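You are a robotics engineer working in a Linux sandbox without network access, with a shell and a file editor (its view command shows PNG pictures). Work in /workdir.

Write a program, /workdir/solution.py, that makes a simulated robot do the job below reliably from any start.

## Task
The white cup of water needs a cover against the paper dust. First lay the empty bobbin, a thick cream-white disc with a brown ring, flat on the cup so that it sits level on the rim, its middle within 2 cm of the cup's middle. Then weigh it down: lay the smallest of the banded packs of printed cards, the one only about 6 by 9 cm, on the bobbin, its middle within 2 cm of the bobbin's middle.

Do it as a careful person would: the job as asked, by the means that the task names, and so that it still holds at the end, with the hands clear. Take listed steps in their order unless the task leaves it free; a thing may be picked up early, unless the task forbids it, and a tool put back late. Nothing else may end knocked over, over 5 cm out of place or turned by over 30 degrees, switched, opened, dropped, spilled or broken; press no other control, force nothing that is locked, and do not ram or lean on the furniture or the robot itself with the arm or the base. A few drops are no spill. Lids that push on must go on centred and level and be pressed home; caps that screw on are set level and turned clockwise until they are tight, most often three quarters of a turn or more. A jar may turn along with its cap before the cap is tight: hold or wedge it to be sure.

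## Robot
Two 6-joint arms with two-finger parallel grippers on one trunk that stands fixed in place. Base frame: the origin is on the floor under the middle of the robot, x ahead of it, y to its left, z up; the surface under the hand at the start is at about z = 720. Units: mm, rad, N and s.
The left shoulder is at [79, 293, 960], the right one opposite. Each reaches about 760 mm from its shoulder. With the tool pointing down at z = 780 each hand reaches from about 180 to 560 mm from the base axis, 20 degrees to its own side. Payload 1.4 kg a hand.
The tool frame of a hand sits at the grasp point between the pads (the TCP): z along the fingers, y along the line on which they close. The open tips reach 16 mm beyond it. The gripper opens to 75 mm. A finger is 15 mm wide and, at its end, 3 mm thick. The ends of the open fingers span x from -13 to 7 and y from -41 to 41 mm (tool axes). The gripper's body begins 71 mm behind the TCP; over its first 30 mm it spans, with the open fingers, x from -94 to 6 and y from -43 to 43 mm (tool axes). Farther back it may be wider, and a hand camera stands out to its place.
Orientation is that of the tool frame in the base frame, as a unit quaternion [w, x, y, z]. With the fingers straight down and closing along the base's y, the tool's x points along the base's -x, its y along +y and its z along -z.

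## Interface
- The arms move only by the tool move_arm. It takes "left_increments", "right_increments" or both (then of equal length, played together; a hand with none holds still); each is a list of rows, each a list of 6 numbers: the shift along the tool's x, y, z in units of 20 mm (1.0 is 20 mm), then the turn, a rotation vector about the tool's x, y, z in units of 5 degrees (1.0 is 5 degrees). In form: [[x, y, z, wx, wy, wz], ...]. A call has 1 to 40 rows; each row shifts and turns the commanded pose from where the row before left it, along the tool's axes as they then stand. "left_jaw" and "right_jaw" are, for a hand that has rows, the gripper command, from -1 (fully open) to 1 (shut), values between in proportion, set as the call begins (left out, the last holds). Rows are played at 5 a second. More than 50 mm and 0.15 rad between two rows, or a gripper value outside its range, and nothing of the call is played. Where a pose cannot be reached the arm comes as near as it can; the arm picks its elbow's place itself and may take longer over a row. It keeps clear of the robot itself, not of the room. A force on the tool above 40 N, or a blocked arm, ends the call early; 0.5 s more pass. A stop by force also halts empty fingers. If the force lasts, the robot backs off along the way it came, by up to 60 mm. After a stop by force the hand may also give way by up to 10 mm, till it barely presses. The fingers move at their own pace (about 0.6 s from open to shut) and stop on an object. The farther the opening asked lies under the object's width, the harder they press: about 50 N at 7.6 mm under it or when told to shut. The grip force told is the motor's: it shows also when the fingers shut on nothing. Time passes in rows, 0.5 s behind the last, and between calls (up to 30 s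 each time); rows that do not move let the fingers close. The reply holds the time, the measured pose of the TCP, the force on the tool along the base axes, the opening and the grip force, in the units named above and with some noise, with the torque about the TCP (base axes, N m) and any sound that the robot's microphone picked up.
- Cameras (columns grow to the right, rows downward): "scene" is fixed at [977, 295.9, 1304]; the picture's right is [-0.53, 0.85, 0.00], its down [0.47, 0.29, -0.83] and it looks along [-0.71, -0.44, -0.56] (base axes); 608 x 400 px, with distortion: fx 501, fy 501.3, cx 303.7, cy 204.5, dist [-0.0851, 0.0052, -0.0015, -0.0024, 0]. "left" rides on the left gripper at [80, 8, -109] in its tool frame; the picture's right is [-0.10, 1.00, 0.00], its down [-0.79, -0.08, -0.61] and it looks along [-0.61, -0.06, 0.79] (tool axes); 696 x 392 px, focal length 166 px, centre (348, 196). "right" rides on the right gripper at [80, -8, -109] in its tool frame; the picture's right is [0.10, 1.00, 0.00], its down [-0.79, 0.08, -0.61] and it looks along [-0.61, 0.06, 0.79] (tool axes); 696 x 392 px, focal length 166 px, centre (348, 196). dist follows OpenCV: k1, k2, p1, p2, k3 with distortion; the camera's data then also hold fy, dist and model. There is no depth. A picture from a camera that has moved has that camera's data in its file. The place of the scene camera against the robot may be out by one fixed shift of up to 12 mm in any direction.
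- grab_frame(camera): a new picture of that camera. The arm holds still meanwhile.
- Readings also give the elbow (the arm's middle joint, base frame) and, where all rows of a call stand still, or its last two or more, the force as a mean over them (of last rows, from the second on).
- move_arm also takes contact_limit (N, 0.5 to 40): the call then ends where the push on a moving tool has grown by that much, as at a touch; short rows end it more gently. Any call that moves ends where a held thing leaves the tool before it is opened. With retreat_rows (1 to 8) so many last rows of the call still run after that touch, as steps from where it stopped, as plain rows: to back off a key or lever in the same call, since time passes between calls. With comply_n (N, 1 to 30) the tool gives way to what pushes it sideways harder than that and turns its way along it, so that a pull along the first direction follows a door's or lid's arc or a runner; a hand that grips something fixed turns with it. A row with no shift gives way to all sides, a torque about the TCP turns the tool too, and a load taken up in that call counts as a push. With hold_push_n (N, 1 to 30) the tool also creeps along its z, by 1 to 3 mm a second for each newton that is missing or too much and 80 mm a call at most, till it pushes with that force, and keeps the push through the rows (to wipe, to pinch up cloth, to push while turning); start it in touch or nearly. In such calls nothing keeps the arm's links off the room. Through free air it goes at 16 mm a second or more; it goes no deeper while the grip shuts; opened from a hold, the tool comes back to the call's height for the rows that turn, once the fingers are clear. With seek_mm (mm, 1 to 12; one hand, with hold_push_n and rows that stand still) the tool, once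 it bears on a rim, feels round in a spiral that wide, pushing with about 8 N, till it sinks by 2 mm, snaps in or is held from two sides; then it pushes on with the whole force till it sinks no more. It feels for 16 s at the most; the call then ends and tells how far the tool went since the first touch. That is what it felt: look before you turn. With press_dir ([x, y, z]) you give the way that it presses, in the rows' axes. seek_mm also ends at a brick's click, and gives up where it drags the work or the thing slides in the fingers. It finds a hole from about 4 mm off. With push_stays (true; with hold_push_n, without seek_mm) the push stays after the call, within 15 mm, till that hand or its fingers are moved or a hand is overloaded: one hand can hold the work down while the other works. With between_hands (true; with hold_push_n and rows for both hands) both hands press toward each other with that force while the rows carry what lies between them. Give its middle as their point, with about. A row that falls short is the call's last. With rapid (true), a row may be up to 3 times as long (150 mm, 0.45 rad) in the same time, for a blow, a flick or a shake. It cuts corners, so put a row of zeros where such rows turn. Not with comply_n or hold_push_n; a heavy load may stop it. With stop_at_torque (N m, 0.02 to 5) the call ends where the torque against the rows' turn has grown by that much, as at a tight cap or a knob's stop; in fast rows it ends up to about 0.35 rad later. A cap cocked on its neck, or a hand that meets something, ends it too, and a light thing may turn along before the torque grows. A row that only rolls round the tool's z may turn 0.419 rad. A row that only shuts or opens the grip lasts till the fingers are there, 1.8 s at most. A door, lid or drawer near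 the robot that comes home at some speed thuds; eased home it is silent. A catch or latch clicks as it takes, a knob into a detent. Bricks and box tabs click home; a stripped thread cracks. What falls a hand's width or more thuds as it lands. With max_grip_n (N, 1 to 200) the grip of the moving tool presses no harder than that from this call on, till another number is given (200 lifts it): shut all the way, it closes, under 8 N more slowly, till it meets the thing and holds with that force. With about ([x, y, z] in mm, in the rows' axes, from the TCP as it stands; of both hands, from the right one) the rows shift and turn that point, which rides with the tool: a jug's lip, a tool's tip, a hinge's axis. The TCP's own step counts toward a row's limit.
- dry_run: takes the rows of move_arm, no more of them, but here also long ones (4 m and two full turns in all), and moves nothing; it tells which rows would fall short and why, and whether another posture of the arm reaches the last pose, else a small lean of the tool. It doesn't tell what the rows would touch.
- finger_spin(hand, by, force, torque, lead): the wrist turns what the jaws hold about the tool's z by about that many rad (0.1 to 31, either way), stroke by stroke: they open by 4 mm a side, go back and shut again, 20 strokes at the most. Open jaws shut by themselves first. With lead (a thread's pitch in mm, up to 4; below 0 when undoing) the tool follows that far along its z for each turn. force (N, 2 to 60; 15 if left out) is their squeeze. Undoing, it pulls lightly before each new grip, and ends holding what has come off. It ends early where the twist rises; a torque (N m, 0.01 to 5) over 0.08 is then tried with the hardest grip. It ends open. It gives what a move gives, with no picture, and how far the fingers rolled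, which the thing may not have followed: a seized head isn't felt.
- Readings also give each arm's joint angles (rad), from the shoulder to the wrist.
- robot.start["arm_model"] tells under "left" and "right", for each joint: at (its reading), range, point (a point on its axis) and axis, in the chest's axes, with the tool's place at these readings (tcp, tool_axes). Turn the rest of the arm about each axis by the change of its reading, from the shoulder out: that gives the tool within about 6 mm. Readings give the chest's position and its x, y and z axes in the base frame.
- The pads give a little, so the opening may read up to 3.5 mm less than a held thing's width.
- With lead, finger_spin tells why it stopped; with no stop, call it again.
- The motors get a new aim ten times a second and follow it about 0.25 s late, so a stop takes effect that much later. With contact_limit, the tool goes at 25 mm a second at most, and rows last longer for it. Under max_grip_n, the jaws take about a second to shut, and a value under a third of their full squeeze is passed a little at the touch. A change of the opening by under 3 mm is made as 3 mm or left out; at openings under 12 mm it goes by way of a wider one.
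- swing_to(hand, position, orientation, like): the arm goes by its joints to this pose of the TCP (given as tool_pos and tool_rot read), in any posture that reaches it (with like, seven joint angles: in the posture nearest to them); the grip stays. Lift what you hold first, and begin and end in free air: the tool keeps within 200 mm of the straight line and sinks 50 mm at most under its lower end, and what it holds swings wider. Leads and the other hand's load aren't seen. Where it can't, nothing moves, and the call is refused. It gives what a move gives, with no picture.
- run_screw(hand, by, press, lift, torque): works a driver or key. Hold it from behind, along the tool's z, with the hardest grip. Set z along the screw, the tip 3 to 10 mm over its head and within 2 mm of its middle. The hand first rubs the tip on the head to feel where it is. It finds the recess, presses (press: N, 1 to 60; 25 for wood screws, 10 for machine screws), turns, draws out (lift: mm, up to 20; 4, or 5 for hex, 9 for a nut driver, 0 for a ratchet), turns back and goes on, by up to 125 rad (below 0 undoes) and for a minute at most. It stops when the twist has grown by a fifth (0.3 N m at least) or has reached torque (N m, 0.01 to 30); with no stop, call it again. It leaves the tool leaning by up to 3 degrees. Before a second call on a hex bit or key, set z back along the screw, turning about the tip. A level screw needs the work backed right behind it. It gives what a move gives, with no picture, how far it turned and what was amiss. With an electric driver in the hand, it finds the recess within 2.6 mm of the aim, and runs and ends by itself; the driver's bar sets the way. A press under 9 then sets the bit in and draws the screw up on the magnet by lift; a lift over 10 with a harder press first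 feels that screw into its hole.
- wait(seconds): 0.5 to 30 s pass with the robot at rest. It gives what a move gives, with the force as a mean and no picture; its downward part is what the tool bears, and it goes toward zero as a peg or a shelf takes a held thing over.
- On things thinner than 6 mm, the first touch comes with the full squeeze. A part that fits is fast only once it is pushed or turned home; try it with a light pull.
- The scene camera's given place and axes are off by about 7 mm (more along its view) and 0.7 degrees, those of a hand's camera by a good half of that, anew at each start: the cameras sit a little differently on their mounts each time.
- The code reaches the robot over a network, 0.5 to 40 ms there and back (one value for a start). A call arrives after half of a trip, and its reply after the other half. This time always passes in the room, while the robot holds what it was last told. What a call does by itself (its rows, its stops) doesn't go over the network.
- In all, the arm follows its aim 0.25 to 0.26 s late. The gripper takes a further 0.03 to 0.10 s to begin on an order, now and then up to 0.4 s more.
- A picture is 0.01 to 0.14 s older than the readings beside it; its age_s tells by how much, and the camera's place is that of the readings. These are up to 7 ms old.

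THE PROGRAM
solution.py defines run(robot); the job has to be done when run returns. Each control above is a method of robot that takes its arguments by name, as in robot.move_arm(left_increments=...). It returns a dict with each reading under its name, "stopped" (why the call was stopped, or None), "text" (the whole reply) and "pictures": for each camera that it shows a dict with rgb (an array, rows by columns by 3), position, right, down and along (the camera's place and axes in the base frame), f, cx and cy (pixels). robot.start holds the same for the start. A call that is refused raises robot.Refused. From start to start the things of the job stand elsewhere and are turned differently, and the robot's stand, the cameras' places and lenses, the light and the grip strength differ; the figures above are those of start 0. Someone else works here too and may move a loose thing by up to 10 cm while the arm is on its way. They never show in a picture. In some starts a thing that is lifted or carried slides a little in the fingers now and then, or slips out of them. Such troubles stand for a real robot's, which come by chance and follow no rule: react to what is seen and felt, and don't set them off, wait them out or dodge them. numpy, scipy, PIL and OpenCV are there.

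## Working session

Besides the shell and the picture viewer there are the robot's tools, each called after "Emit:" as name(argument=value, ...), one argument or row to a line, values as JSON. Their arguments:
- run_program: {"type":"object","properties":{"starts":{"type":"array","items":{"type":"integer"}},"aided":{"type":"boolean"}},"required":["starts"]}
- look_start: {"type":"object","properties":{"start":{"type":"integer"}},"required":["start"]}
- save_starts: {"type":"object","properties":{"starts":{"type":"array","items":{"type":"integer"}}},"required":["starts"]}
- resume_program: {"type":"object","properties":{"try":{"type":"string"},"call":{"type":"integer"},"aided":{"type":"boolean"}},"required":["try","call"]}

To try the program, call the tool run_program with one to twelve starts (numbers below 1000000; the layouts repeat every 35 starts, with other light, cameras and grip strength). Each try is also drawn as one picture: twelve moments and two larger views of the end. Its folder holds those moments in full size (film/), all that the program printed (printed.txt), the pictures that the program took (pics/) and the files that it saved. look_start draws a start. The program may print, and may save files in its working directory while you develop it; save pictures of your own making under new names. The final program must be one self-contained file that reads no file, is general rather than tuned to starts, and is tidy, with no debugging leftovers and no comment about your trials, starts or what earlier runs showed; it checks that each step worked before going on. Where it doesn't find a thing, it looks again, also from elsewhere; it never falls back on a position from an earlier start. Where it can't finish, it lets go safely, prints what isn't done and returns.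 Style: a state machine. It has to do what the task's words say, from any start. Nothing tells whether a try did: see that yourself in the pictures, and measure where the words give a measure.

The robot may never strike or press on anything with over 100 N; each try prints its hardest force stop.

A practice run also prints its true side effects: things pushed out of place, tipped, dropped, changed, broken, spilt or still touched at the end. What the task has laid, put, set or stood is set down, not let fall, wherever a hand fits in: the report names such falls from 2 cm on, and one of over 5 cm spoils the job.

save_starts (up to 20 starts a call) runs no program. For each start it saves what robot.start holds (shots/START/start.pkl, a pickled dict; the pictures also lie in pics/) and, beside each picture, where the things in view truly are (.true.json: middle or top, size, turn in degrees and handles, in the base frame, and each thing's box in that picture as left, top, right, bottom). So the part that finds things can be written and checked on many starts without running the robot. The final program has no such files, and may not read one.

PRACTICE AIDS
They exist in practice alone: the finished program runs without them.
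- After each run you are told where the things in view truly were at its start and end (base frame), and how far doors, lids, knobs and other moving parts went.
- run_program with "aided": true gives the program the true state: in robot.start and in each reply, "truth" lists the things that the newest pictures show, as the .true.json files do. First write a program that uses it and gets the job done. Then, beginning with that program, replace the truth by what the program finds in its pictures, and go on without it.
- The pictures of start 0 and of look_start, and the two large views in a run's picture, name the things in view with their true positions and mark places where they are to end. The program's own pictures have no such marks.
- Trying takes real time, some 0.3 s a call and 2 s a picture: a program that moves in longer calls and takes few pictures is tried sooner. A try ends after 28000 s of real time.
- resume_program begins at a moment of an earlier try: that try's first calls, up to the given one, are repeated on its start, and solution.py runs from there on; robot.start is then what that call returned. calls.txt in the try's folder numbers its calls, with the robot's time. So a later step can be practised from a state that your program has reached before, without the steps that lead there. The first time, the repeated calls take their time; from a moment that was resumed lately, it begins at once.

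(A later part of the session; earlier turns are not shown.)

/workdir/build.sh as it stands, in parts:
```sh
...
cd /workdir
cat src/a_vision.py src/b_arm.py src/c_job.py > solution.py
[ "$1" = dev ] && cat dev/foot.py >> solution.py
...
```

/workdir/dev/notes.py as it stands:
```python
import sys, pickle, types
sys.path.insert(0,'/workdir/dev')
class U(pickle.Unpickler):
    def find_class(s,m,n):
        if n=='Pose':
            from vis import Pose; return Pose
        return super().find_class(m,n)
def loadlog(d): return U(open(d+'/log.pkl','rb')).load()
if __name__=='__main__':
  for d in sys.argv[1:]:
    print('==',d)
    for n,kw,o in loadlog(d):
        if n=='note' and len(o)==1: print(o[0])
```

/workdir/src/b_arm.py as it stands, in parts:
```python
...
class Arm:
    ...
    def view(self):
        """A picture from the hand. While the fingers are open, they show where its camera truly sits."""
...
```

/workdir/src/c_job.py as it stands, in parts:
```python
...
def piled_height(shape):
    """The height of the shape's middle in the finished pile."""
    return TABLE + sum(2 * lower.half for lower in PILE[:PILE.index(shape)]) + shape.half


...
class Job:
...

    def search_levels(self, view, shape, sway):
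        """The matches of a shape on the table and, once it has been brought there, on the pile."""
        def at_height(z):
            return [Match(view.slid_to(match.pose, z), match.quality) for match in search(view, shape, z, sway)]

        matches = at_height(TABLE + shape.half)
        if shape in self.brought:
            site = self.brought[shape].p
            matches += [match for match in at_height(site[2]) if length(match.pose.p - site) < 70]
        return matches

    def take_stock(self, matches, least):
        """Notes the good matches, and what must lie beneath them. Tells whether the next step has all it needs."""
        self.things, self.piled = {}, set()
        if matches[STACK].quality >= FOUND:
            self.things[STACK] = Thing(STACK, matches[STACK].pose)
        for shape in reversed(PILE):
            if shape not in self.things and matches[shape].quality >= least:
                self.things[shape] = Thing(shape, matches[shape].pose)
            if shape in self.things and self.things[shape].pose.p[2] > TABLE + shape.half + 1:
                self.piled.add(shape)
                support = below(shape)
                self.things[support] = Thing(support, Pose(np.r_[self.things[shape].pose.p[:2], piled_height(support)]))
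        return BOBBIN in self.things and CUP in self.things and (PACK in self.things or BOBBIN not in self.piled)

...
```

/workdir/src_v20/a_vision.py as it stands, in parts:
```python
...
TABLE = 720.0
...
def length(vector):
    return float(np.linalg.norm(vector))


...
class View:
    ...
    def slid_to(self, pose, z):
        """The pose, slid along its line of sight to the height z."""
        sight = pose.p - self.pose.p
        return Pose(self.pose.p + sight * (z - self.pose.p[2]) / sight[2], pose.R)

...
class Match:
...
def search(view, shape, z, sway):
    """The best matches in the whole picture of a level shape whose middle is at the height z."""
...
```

Emit:
run_program(
  starts=[219,208,213,216],
  aided=true,
)

```text
start 219: the program ran to its end; ended at 291 s after 123 calls; force stops 0; side effects: none; picture: runs/021_start219/film.png
truly, at the start (base frame, mm): empty bobbin middle [433.0, -231.0, 733.0], turned 36.0 degrees; wetting cup middle [626.0, -167.0, 758.0], turned -14.0 degrees; small banded card pack middle [564.0, -17.0, 735.0], turned -138.0 degrees; banded card pack middle [551.0, 157.0, 825.0], turned -142.0 degrees; banded card pack middle [550.0, 157.0, 795.0], turned -141.0 degrees; banded card pack middle [549.0, 161.0, 765.0], turned -140.0 degrees; banded card pack middle [548.0, 156.0, 735.0], turned -139.0 degrees
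truly, at the end (base frame, mm): empty bobbin middle [623.0, -166.0, 808.0], turned 36.0 degrees; wetting cup middle [626.0, -167.0, 758.0], turned -14.0 degrees; small banded card pack middle [625.0, -165.0, 836.0], turned -167.0 degrees; banded card pack middle [551.0, 157.0, 825.0], turned -142.0 degrees; banded card pack middle [550.0, 157.0, 795.0], turned -141.0 degrees; banded card pack middle [549.0, 161.0, 765.0], turned -140.0 degrees
Setback: the bobbin is not where the hand expected it.
Setback: the bobbin is no longer where it was.
Done.

start 208: the program ran to its end; ended at 342 s after 157 calls; force stops 0; side effects: none; picture: runs/021_start208/film.png
truly, at the start (base frame, mm): empty bobbin middle [337.0, -125.0, 733.0], turned -97.0 degrees; wetting cup middle [517.0, -130.0, 758.0], turned -119.0 degrees; small banded card pack middle [413.0, 135.0, 735.0], turned -138.0 degrees; banded card pack middle [451.0, 296.0, 825.0], turned -142.0 degrees; banded card pack middle [450.0, 296.0, 795.0], turned -141.0 degrees; banded card pack middle [449.0, 300.0, 765.0], turned -140.0 degrees; banded card pack middle [448.0, 295.0, 735.0], turned -139.0 degrees
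truly, at the end (base frame, mm): empty bobbin middle [519.0, -130.0, 808.0], turned -124.0 degrees; wetting cup middle [517.0, -130.0, 758.0], turned -119.0 degrees; small banded card pack middle [517.0, -130.0, 836.0], turned -163.0 degrees; banded card pack middle [451.0, 296.0, 825.0], turned -142.0 degrees; banded card pack middle [450.0, 296.0, 795.0], turned -141.0 degrees; banded card pack middle [449.0, 300.0, 765.0], turned -140.0 degrees; banded card pack middle [448.0, 295.0, 735.0], turned -139.0 degrees; small upright carton middle [530.0, 630.0, 820.0], turned -110.0 degrees; low sample box middle [420.0, 750.0, 740.0], turned -63.0 degrees
Setback: the pack is not where the hand expected it.
Setback: the pack cannot be brought to the bobbin.
Done.

start 213: the program ran to its end; ended at 233 s after 108 calls; force stops 0; side effects: none; picture: runs/021_start213/film.png
truly, at the start (base frame, mm): empty bobbin middle [294.0, -184.0, 733.0], turned 179.0 degrees; wetting cup middle [666.0, -229.0, 758.0], turned -40.0 degrees; small banded card pack middle [488.0, -39.0, 735.0], turned -138.0 degrees; banded card pack middle [451.0, 119.0, 825.0], turned -142.0 degrees; banded card pack middle [450.0, 119.0, 795.0], turned -141.0 degrees; banded card pack middle [449.0, 123.0, 765.0], turned -140.0 degrees; banded card pack middle [448.0, 118.0, 735.0], turned -139.0 degrees
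truly, at the end (base frame, mm): empty bobbin middle [669.0, -230.0, 808.0], turned 117.0 degrees; wetting cup middle [666.0, -230.0, 758.0], turned -39.0 degrees; small banded card pack middle [669.0, -233.0, 836.0], turned -175.0 degrees; small upright carton middle [530.0, 680.0, 820.0], turned -110.0 degrees; banded card pack middle [451.0, 119.0, 825.0], turned -142.0 degrees; banded card pack middle [450.0, 119.0, 795.0], turned -141.0 degrees; banded card pack middle [449.0, 123.0, 765.0], turned -140.0 degrees; banded card pack middle [448.0, 118.0, 735.0], turned -139.0 degrees; low sample box middle [420.0, 800.0, 740.0], turned -63.0 degrees
Done.

start 216: the program ran to its end; ended at 228 s after 105 calls; force stops 0; side effects: none; picture: runs/021_start216/film.png
truly, at the start (base frame, mm): empty bobbin middle [392.0, -147.0, 733.0], turned 43.0 degrees; wetting cup middle [572.0, -185.0, 758.0], turned -41.0 degrees; small banded card pack middle [530.0, 55.0, 735.0], turned -138.0 degrees; banded card pack middle [416.0, 218.0, 825.0], turned -142.0 degrees; banded card pack middle [415.0, 218.0, 795.0], turned -141.0 degrees; banded card pack middle [414.0, 222.0, 765.0], turned -140.0 degrees; banded card pack middle [413.0, 217.0, 735.0], turned -139.0 degrees
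truly, at the end (base frame, mm): empty bobbin middle [579.0, -182.0, 808.0], turned 29.0 degrees; wetting cup middle [572.0, -185.0, 758.0], turned -41.0 degrees; small banded card pack middle [580.0, -183.0, 836.0], turned -167.0 degrees; banded card pack middle [416.0, 218.0, 825.0], turned -142.0 degrees; banded card pack middle [415.0, 218.0, 795.0], turned -141.0 degrees; banded card pack middle [414.0, 222.0, 765.0], turned -140.0 degrees; banded card pack middle [413.0, 217.0, 735.0], turned -139.0 degrees; small upright carton middle [630.0, 680.0, 820.0], turned -110.0 degrees
Done.
```

```bash
cd /workdir && python dev/notes.py runs/021_start208 | grep -v "follow" | cut -c1-190 | sed -n '/# inspect/,$p' | head -75; python dev/notes.py runs/021_start219 | cut -c1-190 | head -32
```

```text
# inspect call 51
  -- picture 12 right call 52 E[ 519 -129  808] t0 W[ 517 -130  758] t0 S[413 135 735] t0
     fit bobbin q0.72 [ 519.  -134.4  800.5] d [-3.1 -0.1  0.1] lean [-0.1  1.2] doubt 12.0
     fit cup q0.64 [ 518.9 -134.3  747.6] d [-1.4  0.5 -0.2] lean [-0.  0.] doubt 12.0
# survey call 53
  -- picture 13 scene call 54 E[ 519 -129  808] t0 W[ 517 -130  758] t0 S[413 135 735] t0
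     search cup z758 q0.36 [446.  202.8 762.5]
     search bobbin z733 q0.76 [ 498.4 -120.8  755.3]
     search bobbin z808 q0.82 [ 514.8 -130.9  802.2]
     search pack z735 q0.68 [404.1 131.4 719.3]
     search stack z780 q0.74 [436.4 298.6 752.1]
# plan call 54
   grip pack right h42 t37.5 o4 cost 0.9 spot None twist [-0.9 -5.9  0.4] mount q0.96
# approach call 54
  -- picture 14 right call 57 E[ 519 -129  808] t0 W[ 517 -130  758] t0 S[413 135 735] t0
     fit pack q0.90 [425.2 123.6 725. ] d [ 14.4  -0.7 -10. ] lean [-0.6  1.4] doubt 35.0
     fit stack q0.66 [449.3 283.1 768. ] d [-8.9  4.6 -0.6] lean [ 1.3 -1. ] doubt 30.0
   grip pack right h45 t36.0 o4 cost 0.6 spot None twist [-1.3 -4.4  0.7] mount q0.96
# reach_in call 57
  -- picture 15 right call 59 E[ 519 -129  808] t0 W[ 517 -130  758] t0 S[413 135 735] t0
     fit pack q0.88 [421.9 121.6 724.9] d [ 0.9 -0.2  1.3] lean [-0.2 -0.3] doubt 12.0
  -- picture 16 right call 63 E[ 519 -129  808] t0 W[ 517 -130  758] t0 S[413 135 735] t0
     fit pack q0.82 [422.6 121.4 725.1] d [0.3 0.2 0.2] lean [-0.1 -0.2] doubt 6.0
  -- picture 17 right call 69 E[ 519 -129  808] t0 W[ 517 -130  758] t0 S[413 135 735] t0
     fit pack q0.78 [422.7 121.5 726. ] d [-0.   0.1  0.9] lean [0.2 0.2] doubt 6.0
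# grasp call 69
# lift call 70
  -- picture 18 right call 74 E[ 519 -129  808] t0 W[ 517 -130  758] t0 S[413 133 760] t1
     fit pack q0.67 [422.9 119.8 751.9] d [-0.5 -0.5  1. ] lean [ 0.7 -0.7] held
     in hand [-0.1 -0.   6. ] pitch 36.1 open 59.6 42.9
# carry call 74
# aim call 76
  -- picture 19 right call 77 E[ 519 -129  808] t0 W[ 517 -130  758] t0 S[478 -39 880] t2
     fit pack q0.71 [484.3 -48.9 869.9] d [ 0.1  0.1 -0.1] lean [ 0.9 -1.6] held
     in hand [-0.2 -0.   6.2] pitch 36.2 open 59.6 42.7
     fit bobbin q0.72 [ 529.  -138.9  797.2] d [ 1.9 -4.2  0.6] lean [-0.1 -0.9] doubt 35.0
  -- picture 20 right call 79 E[ 519 -129  808] t0 W[ 517 -130  758] t0 S[ 522 -131  881] t1
     fit pack q0.71 [ 526.5 -137.8  870.1] d [-0.   0.  -0.1] lean [ 0.2 -0.5] held
     in hand [-0.1  0.   6.2] pitch 36.3 open 59.6 43.0
     fit bobbin q0.81 [ 524.8 -136.   797.2] d [-5.4  3.1 -1. ] lean [-1.1  3.1] doubt 15.0
  -- picture 21 right call 85 E[ 519 -129  808] t0 W[ 517 -130  758] t0 S[ 517 -133  861] t3
     fit pack q0.59 [ 520.9 -137.9  848.6] d [-0.1 -0.1  0.1] lean [-0.1  0.2] held
     in hand [-0.1  0.   6. ] pitch 36.1 open 59.4 42.3
     fit bobbin q0.77 [ 514.9 -137.5  801.3] d [-5.6 -0.   4.1] lean [0.1 0.1] doubt 6.0
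  -- picture 22 right call 90 E[ 519 -129  808] t0 W[ 517 -130  758] t0 S[ 517 -131  850] t4
     fit pack q0.59 [ 520.2 -135.2  837.6] d [ 0. -0.  0.] lean [-0.3  0.7] held
     in hand [-0.2 -0.   6. ] pitch 36.0 open 59.4 43.0
     fit bobbin q0.82 [ 516.3 -136.8  800. ] d [-3.4 -1.6  2.7] lean [-0.   0.3] doubt 4.0
# lay call 90
   lower (gap,lag,fz) 8.3/0.9/2 5.2/0.3/1 3.3/0.9/0 1.6/1.7/0 0.4/3.0/1
   lower miss [-0.9 -0.3 -0.4] slack 143
# inspect call 98
  -- picture 23 right call 99 E[ 519 -130  808] t0 W[ 517 -130  758] t0 S[ 518 -130  836] t0
     fit pack q0.71 [ 517.6 -134.9  820.3] d [-2.9  0.2 -5.9] lean [ 1.5 -3.1] doubt 12.0
     fit bobbin q0.77 [ 510.5 -138.   798.7] d [-9.1 -2.6  1.3] lean [ 0.1 -0. ] doubt 12.0
# survey call 100
  -- picture 24 scene call 101 E[ 519 -130  808] t0 W[ 517 -130  758] t0 S[ 518 -130  836] t0
     search cup z758 q0.32 [450.8 209.  753.9]
     search bobbin z733 q0.25 [459.9 369.1 731.1]
     search bobbin z808 q0.22 [486.7 317.2 806.1]
     search pack z735 q0.67 [ 514.2 -127.6  804.3]
     search pack z836 q0.66 [ 517.9 -129.8  814.9]
     search stack z780 q0.75 [445.8 297.4 750.6]
# plan call 101
   grip pack right h17 t55.5 o24 cost 42.8 spot None twist [-0.8 -1.7  0.4] mount q0.96
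# approach call 101
  -- picture 25 right call 104 E[ 519 -130  808] t0 W[ 517 -130  758] t0 S[ 518 -130  836] t0
     fit pack q0.19 [ 483.1 -144.8  761.6] d [ -5.7 -33.   26.6] lean [ 0.2 -0. ] doubt 35.0
   grip pack right h17 t55.5 o24 cost 42.8 spot None twist [-0.8 -1.7  0.4] mount q0.96
# seek call 104
!! noted the pack is not where the hand expected it
  -- picture 26 right call 106 E[ 519 -130  808] t0 W[ 517 -130  758] t0 S[ 518 -130  836] t0
     search pack z735 q0.46 [700.2  10.3 737.4]
     fit pack q0.27 [ 497.  -144.   778.5] d [  8.2 -32.2  43.5] lean [-1.2  4.8] doubt 35.0
  -- picture 27 scene call 107 E[ 519 -130  808] t0 W[ 517 -130  758] t0 S[ 518 -130  836] t0
== runs/021_start219
# survey call 0
  -- picture 0 scene call 1 E[ 433 -231  733] t0 W[ 626 -167  758] t0 S[564 -17 735] t0
     search cup z758 q0.70 [ 656.6 -143.1  753.5]
     search bobbin z733 q0.79 [ 470.2 -200.7  733.5]
     search pack z735 q0.86 [591.2   6.  729.2]
     search stack z780 q0.55 [578.1 181.3 777.9]
# plan call 1
   grip bobbin right h14 t40.5 o0 cost 1.7 spot None twist [0. 0. 0.] mount q0.50
# approach call 1
  -- picture 1 right call 5 E[ 433 -231  733] t0 W[ 626 -167  758] t0 S[564 -17 735] t0
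     fit bobbin q0.11 [ 476.4 -213.5  673.3] d [  6.6 -12.4 -59.7] lean [ 0.9 -1.2] doubt 35.0
   grip bobbin right h14 t40.5 o0 cost 1.7 spot None twist [0. 0. 0.] mount q0.73
# seek call 5
!! noted the bobbin is not where the hand expected it
  -- picture 2 right call 7 E[ 433 -231  733] t0 W[ 626 -167  758] t0 S[564 -17 735] t0
     search bobbin z733 q0.86 [ 423.  -235.9  723.9]
     fit bobbin q0.86 [ 425.9 -235.4  720.7] d [-43.9 -34.3 -12.3] lean [ 0.4 -2.7] doubt 35.0
     fit bobbin q0.86 [ 425.5 -235.5  721.1] d [ 2.3  0.4 -2.5] lean [ 0.5 -3. ] doubt 35.0
     fit bobbin q0.86 [ 425.5 -235.5  721.1] d [ 2.5  0.4 -2.8] lean [ 0.5 -3. ] doubt 35.0
  -- picture 3 scene call 8 E[ 433 -231  733] t0 W[ 626 -167  758] t0 S[564 -17 735] t0
     search bobbin z733 q0.80 [ 470.  -200.9  733.3]
# plan call 8
   grip bobbin right h10 t33.0 o0 cost -0.1 spot None twist [0. 0. 0.] mount q0.73
# approach call 8
  -- picture 4 right call 11 E[ 433 -231  733] t0 W[ 626 -167  758] t0 S[564 -17 735] t0
     fit bobbin q0.88 [ 427.2 -234.7  724.1] d [1.6 0.8 3.1] lean [ 0.7 -3. ] doubt 35.0
   grip bobbin right h10 t34.5 o0 cost 0.0 spot None twist [-0.1 -3.1  0.1] mount q0.86
# reach_in call 11
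  -- picture 5 right call 13 E[ 455 -221  733] t0 W[ 626 -167  758] t0 S[564 -17 735] t0
     fit bobbin q0.83 [ 443.4 -228.7  726.3] d [ 8.6  4.2 -0.2] lean [-0.1  0.6] doubt 12.0
   follow 3 miss [0.6 0.3 0.1] lag [-2.5 -0.3  0.5] slack 264
```

```bash
cd /workdir && python dev/notes.py runs/021_start216 | cut -c1-260 | sed -n '/# aim/,/# survey/p' | head -36
```

```text
# aim call 30
  -- picture 8 right call 31 E[540 -92 863] t3 W[ 572 -185  758] t0 S[530  55 735] t0
     fit bobbin q0.63 [541.9 -83.6 873.1] d [ 1.9  1.1 -2.7] lean [-0.6  1.8] held
     in hand [ 4.3  0.  10.2] pitch 29.0 open 68.4 9.7
     fit cup q0.77 [ 570.6 -179.1  768.8] d [-1.4 -3.6  0.7] lean [ 0.1 -1.2] doubt 35.0
  -- picture 9 right call 33 E[ 569 -182  863] t1 W[ 572 -185  758] t0 S[530  55 735] t0
     fit bobbin q0.70 [ 573.6 -177.6  872. ] d [ 0.5  0.2 -0.1] lean [-0.2  1.1] held
     in hand [ 3.9  0.1 10.6] pitch 28.8 open 68.4 9.1
     fit cup q0.83 [ 575.6 -183.3  766.8] d [ 2.5 -4.5 -2.5] lean [ 1.1 -0.2] doubt 15.0
  -- picture 10 right call 38 E[ 572 -187  834] t1 W[ 572 -185  758] t0 S[530  55 735] t0
     fit bobbin q0.64 [ 573.8 -181.3  843.2] d [-2.6 -0.6  1.1] lean [-0.2 -0.4] held
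     in hand [5.7 0.1 8.3] pitch 29.1 open 68.4 9.6
     fit cup q0.67 [ 574.9 -179.5  766.4] d [-1.2  1.5 -0.3] lean [ 0.2 -0. ] doubt 6.0
  -- picture 11 right call 43 E[ 574 -186  819] t1 W[ 572 -185  758] t0 S[530  55 735] t0
     fit bobbin q0.62 [ 574.6 -179.8  828.2] d [-0.3 -0.1  0.2] lean [-0.6 -0.1] held
     in hand [5.9 0.1 8. ] pitch 29.1 open 68.4 9.8
     fit cup q0.75 [ 573.6 -178.3  766.8] d [-1.2  0.9  0.4] lean [-0.2  0.2] doubt 4.0
# lay call 43
   lower (gap,lag,fz) 9.4/7.5/2 5.6/6.2/2 2.3/5.4/0 1.0/6.6/2 0.7/8.8/3 0.7/11.3/4
   lower miss [-2.7 -1.  -0.7] slack 87
# inspect call 52
  -- picture 12 right call 53 E[ 576 -184  808] t0 W[ 572 -185  758] t0 S[530  55 735] t0
     fit bobbin q0.72 [ 580.6 -176.6  817.8] d [3.9 0.7 0.1] lean [-1.1  1.2] doubt 12.0
     fit cup q0.63 [ 573.7 -178.8  768.6] d [-0.2 -0.4  2.5] lean [-0.1  0.1] doubt 12.0
# survey call 54
# aim call 77
  -- picture 19 right call 78 E[ 576 -184  808] t0 W[ 572 -185  758] t0 S[538 -87 874] t2
     fit pack q0.71 [539.3 -78.7 885.5] d [ 0.3  0.1 -0.1] lean [ 0.6 -1.8] held
     in hand [-1.2  0.   7.9] pitch 32.4 open 59.5 41.2
     fit bobbin q0.73 [ 576.4 -177.4  819.5] d [ 1.8 -8.4  1. ] lean [ 0.  -0.8] doubt 35.0
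   follow 1 miss [0.5 0.3 2. ] lag [ -4.   -0.4 -17.7] slack 86
  -- picture 20 right call 81 E[ 576 -184  808] t0 W[ 572 -185  758] t0 S[ 575 -179  886] t1
     fit pack q0.73 [ 577.  -175.   897.6] d [-0.   0.1 -0. ] lean [-0.1  0.4] held
     in hand [-1.1  0.1  7.9] pitch 32.5 open 59.5 40.5
     fit bobbin q0.85 [ 578.6 -180.7  819.4] d [ 1.2 -3.4 -0.7] lean [-0.5  2.8] doubt 15.0
  -- picture 21 right call 87 E[ 576 -184  808] t0 W[ 572 -185  758] t0 S[ 573 -185  857] t2
```

```bash
cd /workdir && python - <<'E'
p='src/c_job.py'; s=open(p).read()
a=s.index('    def search_levels('); b=s.index('    def take_stock(')
s=s[:a]+'''    def search_levels(self, view, shape, sway):
        """The matches of a shape on the table and, once it has been brought there, on the pile.

        In line with the pile, only its size in the picture tells the two apart, unless it is known to lie there.
        """
        low, high = TABLE + shape.half, piled_height(shape)

        def on_pile(match):
            if shape not in self.brought:
                return False
            miss = length(view.slid_to(match.pose, high).p - self.brought[shape].p)
            return (miss < 70 and match.pose.p[2] > (low + high) / 2) or (miss < 30 and shape in self.laid)

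        matches = search(view, shape, low, sway)
        if shape in self.brought:
            matches += filter(on_pile, search(view, shape, high, sway))
        return [Match(view.slid_to(match.pose, high if on_pile(match) else low), match.quality) for match in matches]

'''+s[b:]
open(p,'w').write(s)
E
cat > solution.py <<'E'
def run(robot):
    s = robot.start
    print(s["right_tool_pos"], s["right_tool_rot"], s["right_force"], s["right_opening"])
    for t in robot.grab_frame(camera="right")["truth"]:
        if t["name"][:5] in ("empty", "wetti", "small"): print(t["name"], t["centre"], t["tilt"])
E
sed -n 30,66p runs/020_start213/calls.txt | tr '\n' ';'
```

```text
30 67.9 s move_arm;31 76.0 s move_arm;32 76.0 s grab_frame;33 80.7 s move_arm;34 82.2 s move_arm;35 83.5 s move_arm;36 83.5 s grab_frame;37 85.8 s move_arm;38 87.7 s move_arm;39 89.4 s move_arm;40 90.7 s move_arm;41 90.8 s grab_frame;42 93.0 s move_arm;43 93.0 s grab_frame;44 95.0 s move_arm;45 96.3 s move_arm;46 97.6 s move_arm;47 98.9 s move_arm;48 100.2 s move_arm;49 101.5 s move_arm;50 102.8 s move_arm;51 104.1 s move_arm;52 105.4 s move_arm;53 107.2 s move_arm;54 110.1 s move_arm;55 113.4 s move_arm;56 113.4 s grab_frame;57 118.0 s move_arm;58 118.0 s grab_frame;59 131.2 s move_arm;60 134.9 s move_arm;61 134.9 s grab_frame;62 139.5 s move_arm;63 139.5 s grab_frame;64 141.8 s wait;65 144.7 s move_arm;66 148.0 s move_arm;
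```

Emit:
resume_program(
  try="019_start208",
  call=52,
  aided=true,
)

```text
start 208: the program ran to its end; ended at 128 s after 1 calls; force stops 0; side effects: core is still touched; picture: runs/022_start208/film.png
truly, at the start (base frame, mm): empty bobbin middle [337.0, -125.0, 733.0], turned -97.0 degrees; wetting cup middle [517.0, -130.0, 758.0], turned -119.0 degrees; small banded card pack middle [413.0, 135.0, 735.0], turned -138.0 degrees; banded card pack middle [451.0, 296.0, 825.0], turned -142.0 degrees; banded card pack middle [450.0, 296.0, 795.0], turned -141.0 degrees; banded card pack middle [449.0, 300.0, 765.0], turned -140.0 degrees; banded card pack middle [448.0, 295.0, 735.0], turned -139.0 degrees
truly, at the end (base frame, mm): empty bobbin middle [516.0, -133.0, 819.0], turned -106.0 degrees; wetting cup middle [517.0, -130.0, 758.0], turned -119.0 degrees; small banded card pack middle [413.0, 135.0, 735.0], turned -138.0 degrees; banded card pack middle [451.0, 296.0, 825.0], turned -142.0 degrees; banded card pack middle [450.0, 296.0, 795.0], turned -141.0 degrees; banded card pack middle [449.0, 300.0, 765.0], turned -140.0 degrees; banded card pack middle [448.0, 295.0, 735.0], turned -139.0 degrees; small upright carton middle [530.0, 630.0, 820.0], turned -110.0 degrees; low sample box middle [420.0, 750.0, 740.0], turned -63.0 degrees
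[519.5, -138.3, 819.5] [0.213, -0.166, 0.963, 0.024] [-5.3, -2.0, -0.3] 69.9
empty bobbin [516.0, -133.0, 819.0] 4
wetting cup [517.0, -130.0, 758.0] 0
small banded card pack [413.0, 135.0, 735.0] 0
small upright carton [530.0, 630.0, 820.0] 0
```

Emit:
resume_program(
  try="019_start208",
  call=60,
  aided=true,
)

```text
start 208: the program ran to its end; ended at 139 s after 1 calls; force stops 0; side effects: core is still touched; picture: runs/023_start208/film.png
truly, at the start (base frame, mm): empty bobbin middle [337.0, -125.0, 733.0], turned -97.0 degrees; wetting cup middle [517.0, -130.0, 758.0], turned -119.0 degrees; small banded card pack middle [413.0, 135.0, 735.0], turned -138.0 degrees; banded card pack middle [451.0, 296.0, 825.0], turned -142.0 degrees; banded card pack middle [450.0, 296.0, 795.0], turned -141.0 degrees; banded card pack middle [449.0, 300.0, 765.0], turned -140.0 degrees; banded card pack middle [448.0, 295.0, 735.0], turned -139.0 degrees
truly, at the end (base frame, mm): empty bobbin middle [520.0, -130.0, 810.0], turned -106.0 degrees; wetting cup middle [519.0, -129.0, 759.0], turned -119.0 degrees; small banded card pack middle [413.0, 135.0, 735.0], turned -138.0 degrees; banded card pack middle [451.0, 296.0, 825.0], turned -142.0 degrees; banded card pack middle [450.0, 296.0, 795.0], turned -141.0 degrees; banded card pack middle [449.0, 300.0, 765.0], turned -140.0 degrees; banded card pack middle [448.0, 295.0, 735.0], turned -139.0 degrees; small upright carton middle [530.0, 630.0, 820.0], turned -110.0 degrees; low sample box middle [420.0, 750.0, 740.0], turned -63.0 degrees
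[523.4, -134.7, 810.2] [0.213, -0.168, 0.962, 0.022] [-3.5, -1.2, 2.2] 69.9
empty bobbin [520.0, -130.0, 810.0] 3
wetting cup [519.0, -129.0, 759.0] 3
small banded card pack [413.0, 135.0, 735.0] 0
small upright carton [530.0, 630.0, 820.0] 0
```

Emit:
resume_program(
  try="019_start208",
  call=64,
  aided=true,
)

```text
start 208: the program ran to its end; ended at 147 s after 1 calls; force stops 0; side effects: none; picture: runs/024_start208/film.png
truly, at the start (base frame, mm): empty bobbin middle [337.0, -125.0, 733.0], turned -97.0 degrees; wetting cup middle [517.0, -130.0, 758.0], turned -119.0 degrees; small banded card pack middle [413.0, 135.0, 735.0], turned -138.0 degrees; banded card pack middle [451.0, 296.0, 825.0], turned -142.0 degrees; banded card pack middle [450.0, 296.0, 795.0], turned -141.0 degrees; banded card pack middle [449.0, 300.0, 765.0], turned -140.0 degrees; banded card pack middle [448.0, 295.0, 735.0], turned -139.0 degrees
truly, at the end (base frame, mm): empty bobbin middle [510.0, -135.0, 808.0], turned -108.0 degrees; wetting cup middle [518.0, -130.0, 758.0], turned -119.0 degrees; small banded card pack middle [413.0, 135.0, 735.0], turned -138.0 degrees; banded card pack middle [451.0, 296.0, 825.0], turned -142.0 degrees; banded card pack middle [450.0, 296.0, 795.0], turned -141.0 degrees; banded card pack middle [449.0, 300.0, 765.0], turned -140.0 degrees; banded card pack middle [448.0, 295.0, 735.0], turned -139.0 degrees; small upright carton middle [530.0, 630.0, 820.0], turned -110.0 degrees; low sample box middle [420.0, 750.0, 740.0], turned -63.0 degrees
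[477.9, -149.4, 855.2] [0.207, -0.168, 0.964, 0.022] [4.2, 1.1, -1.2] 75.0
empty bobbin [510.0, -135.0, 808.0] 0
wetting cup [518.0, -130.0, 758.0] 0
small banded card pack [413.0, 135.0, 735.0] 0
small upright carton [530.0, 630.0, 820.0] 0
```

Emit:
resume_program(
  try="019_start208",
  call=61,
  aided=true,
)

```text
start 208: the program ran to its end; ended at 141 s after 1 calls; force stops 0; side effects: none; picture: runs/025_start208/film.png
truly, at the start (base frame, mm): empty bobbin middle [337.0, -125.0, 733.0], turned -97.0 degrees; wetting cup middle [517.0, -130.0, 758.0], turned -119.0 degrees; small banded card pack middle [413.0, 135.0, 735.0], turned -138.0 degrees; banded card pack middle [451.0, 296.0, 825.0], turned -142.0 degrees; banded card pack middle [450.0, 296.0, 795.0], turned -141.0 degrees; banded card pack middle [449.0, 300.0, 765.0], turned -140.0 degrees; banded card pack middle [448.0, 295.0, 735.0], turned -139.0 degrees
truly, at the end (base frame, mm): empty bobbin middle [510.0, -135.0, 808.0], turned -108.0 degrees; wetting cup middle [518.0, -130.0, 758.0], turned -119.0 degrees; small banded card pack middle [413.0, 135.0, 735.0], turned -138.0 degrees; banded card pack middle [451.0, 296.0, 825.0], turned -142.0 degrees; banded card pack middle [450.0, 296.0, 795.0], turned -141.0 degrees; banded card pack middle [449.0, 300.0, 765.0], turned -140.0 degrees; banded card pack middle [448.0, 295.0, 735.0], turned -139.0 degrees; small upright carton middle [530.0, 630.0, 820.0], turned -110.0 degrees; low sample box middle [420.0, 750.0, 740.0], turned -63.0 degrees
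[522.9, -135.2, 807.8] [0.211, -0.167, 0.963, 0.022] [-2.1, -1.8, 0.6] 75.0
empty bobbin [510.0, -135.0, 808.0] 0
wetting cup [518.0, -130.0, 758.0] 0
small banded card pack [413.0, 135.0, 735.0] 0
small upright carton [530.0, 630.0, 820.0] 0
```

Emit:
resume_program(
  try="020_start213",
  call=43,
  aided=true,
)

```text
start 213: the program ran to its end; ended at 93 s after 1 calls; force stops 0; side effects: core is still touched; picture: runs/026_start213/film.png
truly, at the start (base frame, mm): empty bobbin middle [294.0, -184.0, 733.0], turned 179.0 degrees; wetting cup middle [666.0, -229.0, 758.0], turned -40.0 degrees; small banded card pack middle [488.0, -39.0, 735.0], turned -138.0 degrees; banded card pack middle [451.0, 119.0, 825.0], turned -142.0 degrees; banded card pack middle [450.0, 119.0, 795.0], turned -141.0 degrees; banded card pack middle [449.0, 123.0, 765.0], turned -140.0 degrees; banded card pack middle [448.0, 118.0, 735.0], turned -139.0 degrees
truly, at the end (base frame, mm): empty bobbin middle [664.0, -230.0, 814.0], turned 115.0 degrees; wetting cup middle [666.0, -229.0, 758.0], turned -40.0 degrees; small banded card pack middle [488.0, -39.0, 735.0], turned -138.0 degrees; banded sleeve pack middle [897.0, -68.0, 755.0], turned -129.0 degrees; banded sleeve pack middle [898.0, -69.0, 741.0], turned -129.0 degrees; banded sleeve pack middle [900.0, -70.0, 727.0], turned -128.0 degrees; small upright carton middle [530.0, 680.0, 820.0], turned -110.0 degrees; banded card pack middle [451.0, 119.0, 825.0], turned -142.0 degrees; banded card pack middle [450.0, 119.0, 795.0], turned -141.0 degrees; banded card pack middle [449.0, 123.0, 765.0], turned -140.0 degrees; banded card pack middle [448.0, 118.0, 735.0], turned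 -139.0 degrees; low sample box middle [420.0, 800.0, 740.0], turned -63.0 degrees
[668.0, -227.5, 824.8] [0.312, -0.063, 0.948, -0.004] [4.3, 1.3, -0.9] 68.6
empty bobbin [664.0, -230.0, 814.0] 3
wetting cup [666.0, -229.0, 758.0] 0
small banded card pack [488.0, -39.0, 735.0] 0
small upright carton [530.0, 680.0, 820.0] 0
```

Emit:
resume_program(
  try="020_start213",
  call=52,
  aided=true,
)

```text
start 213: the program ran to its end; ended at 105 s after 1 calls; force stops 0; side effects: core is still touched; picture: runs/027_start213/film.png
truly, at the start (base frame, mm): empty bobbin middle [294.0, -184.0, 733.0], turned 179.0 degrees; wetting cup middle [666.0, -229.0, 758.0], turned -40.0 degrees; small banded card pack middle [488.0, -39.0, 735.0], turned -138.0 degrees; banded card pack middle [451.0, 119.0, 825.0], turned -142.0 degrees; banded card pack middle [450.0, 119.0, 795.0], turned -141.0 degrees; banded card pack middle [449.0, 123.0, 765.0], turned -140.0 degrees; banded card pack middle [448.0, 118.0, 735.0], turned -139.0 degrees
truly, at the end (base frame, mm): empty bobbin middle [674.0, -229.0, 808.0], turned 115.0 degrees; wetting cup middle [666.0, -229.0, 758.0], turned -40.0 degrees; small banded card pack middle [488.0, -39.0, 735.0], turned -138.0 degrees; banded sleeve pack middle [897.0, -68.0, 755.0], turned -129.0 degrees; banded sleeve pack middle [898.0, -69.0, 741.0], turned -129.0 degrees; banded sleeve pack middle [900.0, -70.0, 727.0], turned -128.0 degrees; small upright carton middle [530.0, 680.0, 820.0], turned -110.0 degrees; banded card pack middle [451.0, 119.0, 825.0], turned -142.0 degrees; banded card pack middle [450.0, 119.0, 795.0], turned -141.0 degrees; banded card pack middle [449.0, 123.0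, 765.0], turned -140.0 degrees; banded card pack middle [448.0, 118.0, 735.0], turned -139.0 degrees; low sample box middle [420.0, 800.0, 740.0], turned -63.0 degrees
[677.2, -224.3, 817.8] [0.332, -0.065, 0.941, -0.003] [5.4, 0.2, 3.9] 68.6
empty bobbin [674.0, -229.0, 808.0] 0
wetting cup [666.0, -229.0, 758.0] 0
small banded card pack [488.0, -39.0, 735.0] 0
small upright carton [530.0, 680.0, 820.0] 0
```

Emit:
resume_program(
  try="020_start213",
  call=56,
  aided=true,
)

```text
start 213: the program ran to its end; ended at 113 s after 1 calls; force stops 0; side effects: none; picture: runs/028_start213/film.png
truly, at the start (base frame, mm): empty bobbin middle [294.0, -184.0, 733.0], turned 179.0 degrees; wetting cup middle [666.0, -229.0, 758.0], turned -40.0 degrees; small banded card pack middle [488.0, -39.0, 735.0], turned -138.0 degrees; banded card pack middle [451.0, 119.0, 825.0], turned -142.0 degrees; banded card pack middle [450.0, 119.0, 795.0], turned -141.0 degrees; banded card pack middle [449.0, 123.0, 765.0], turned -140.0 degrees; banded card pack middle [448.0, 118.0, 735.0], turned -139.0 degrees
truly, at the end (base frame, mm): empty bobbin middle [674.0, -229.0, 808.0], turned 115.0 degrees; wetting cup middle [666.0, -229.0, 758.0], turned -40.0 degrees; small banded card pack middle [488.0, -39.0, 735.0], turned -138.0 degrees; banded sleeve pack middle [897.0, -68.0, 755.0], turned -129.0 degrees; banded sleeve pack middle [898.0, -69.0, 741.0], turned -129.0 degrees; banded sleeve pack middle [900.0, -70.0, 727.0], turned -128.0 degrees; small upright carton middle [530.0, 680.0, 820.0], turned -110.0 degrees; banded card pack middle [451.0, 119.0, 825.0], turned -142.0 degrees; banded card pack middle [450.0, 119.0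, 795.0], turned -141.0 degrees; banded card pack middle [449.0, 123.0, 765.0], turned -140.0 degrees; banded card pack middle [448.0, 118.0, 735.0], turned -139.0 degrees; low sample box middle [420.0, 800.0, 740.0], turned -63.0 degrees
[623.1, -232.7, 854.8] [0.315, -0.063, 0.947, -0.003] [6.0, 1.4, -1.3] 74.6
empty bobbin [674.0, -229.0, 808.0] 0
wetting cup [666.0, -229.0, 758.0] 0
small banded card pack [488.0, -39.0, 735.0] 0
small upright carton [530.0, 680.0, 820.0] 0
```

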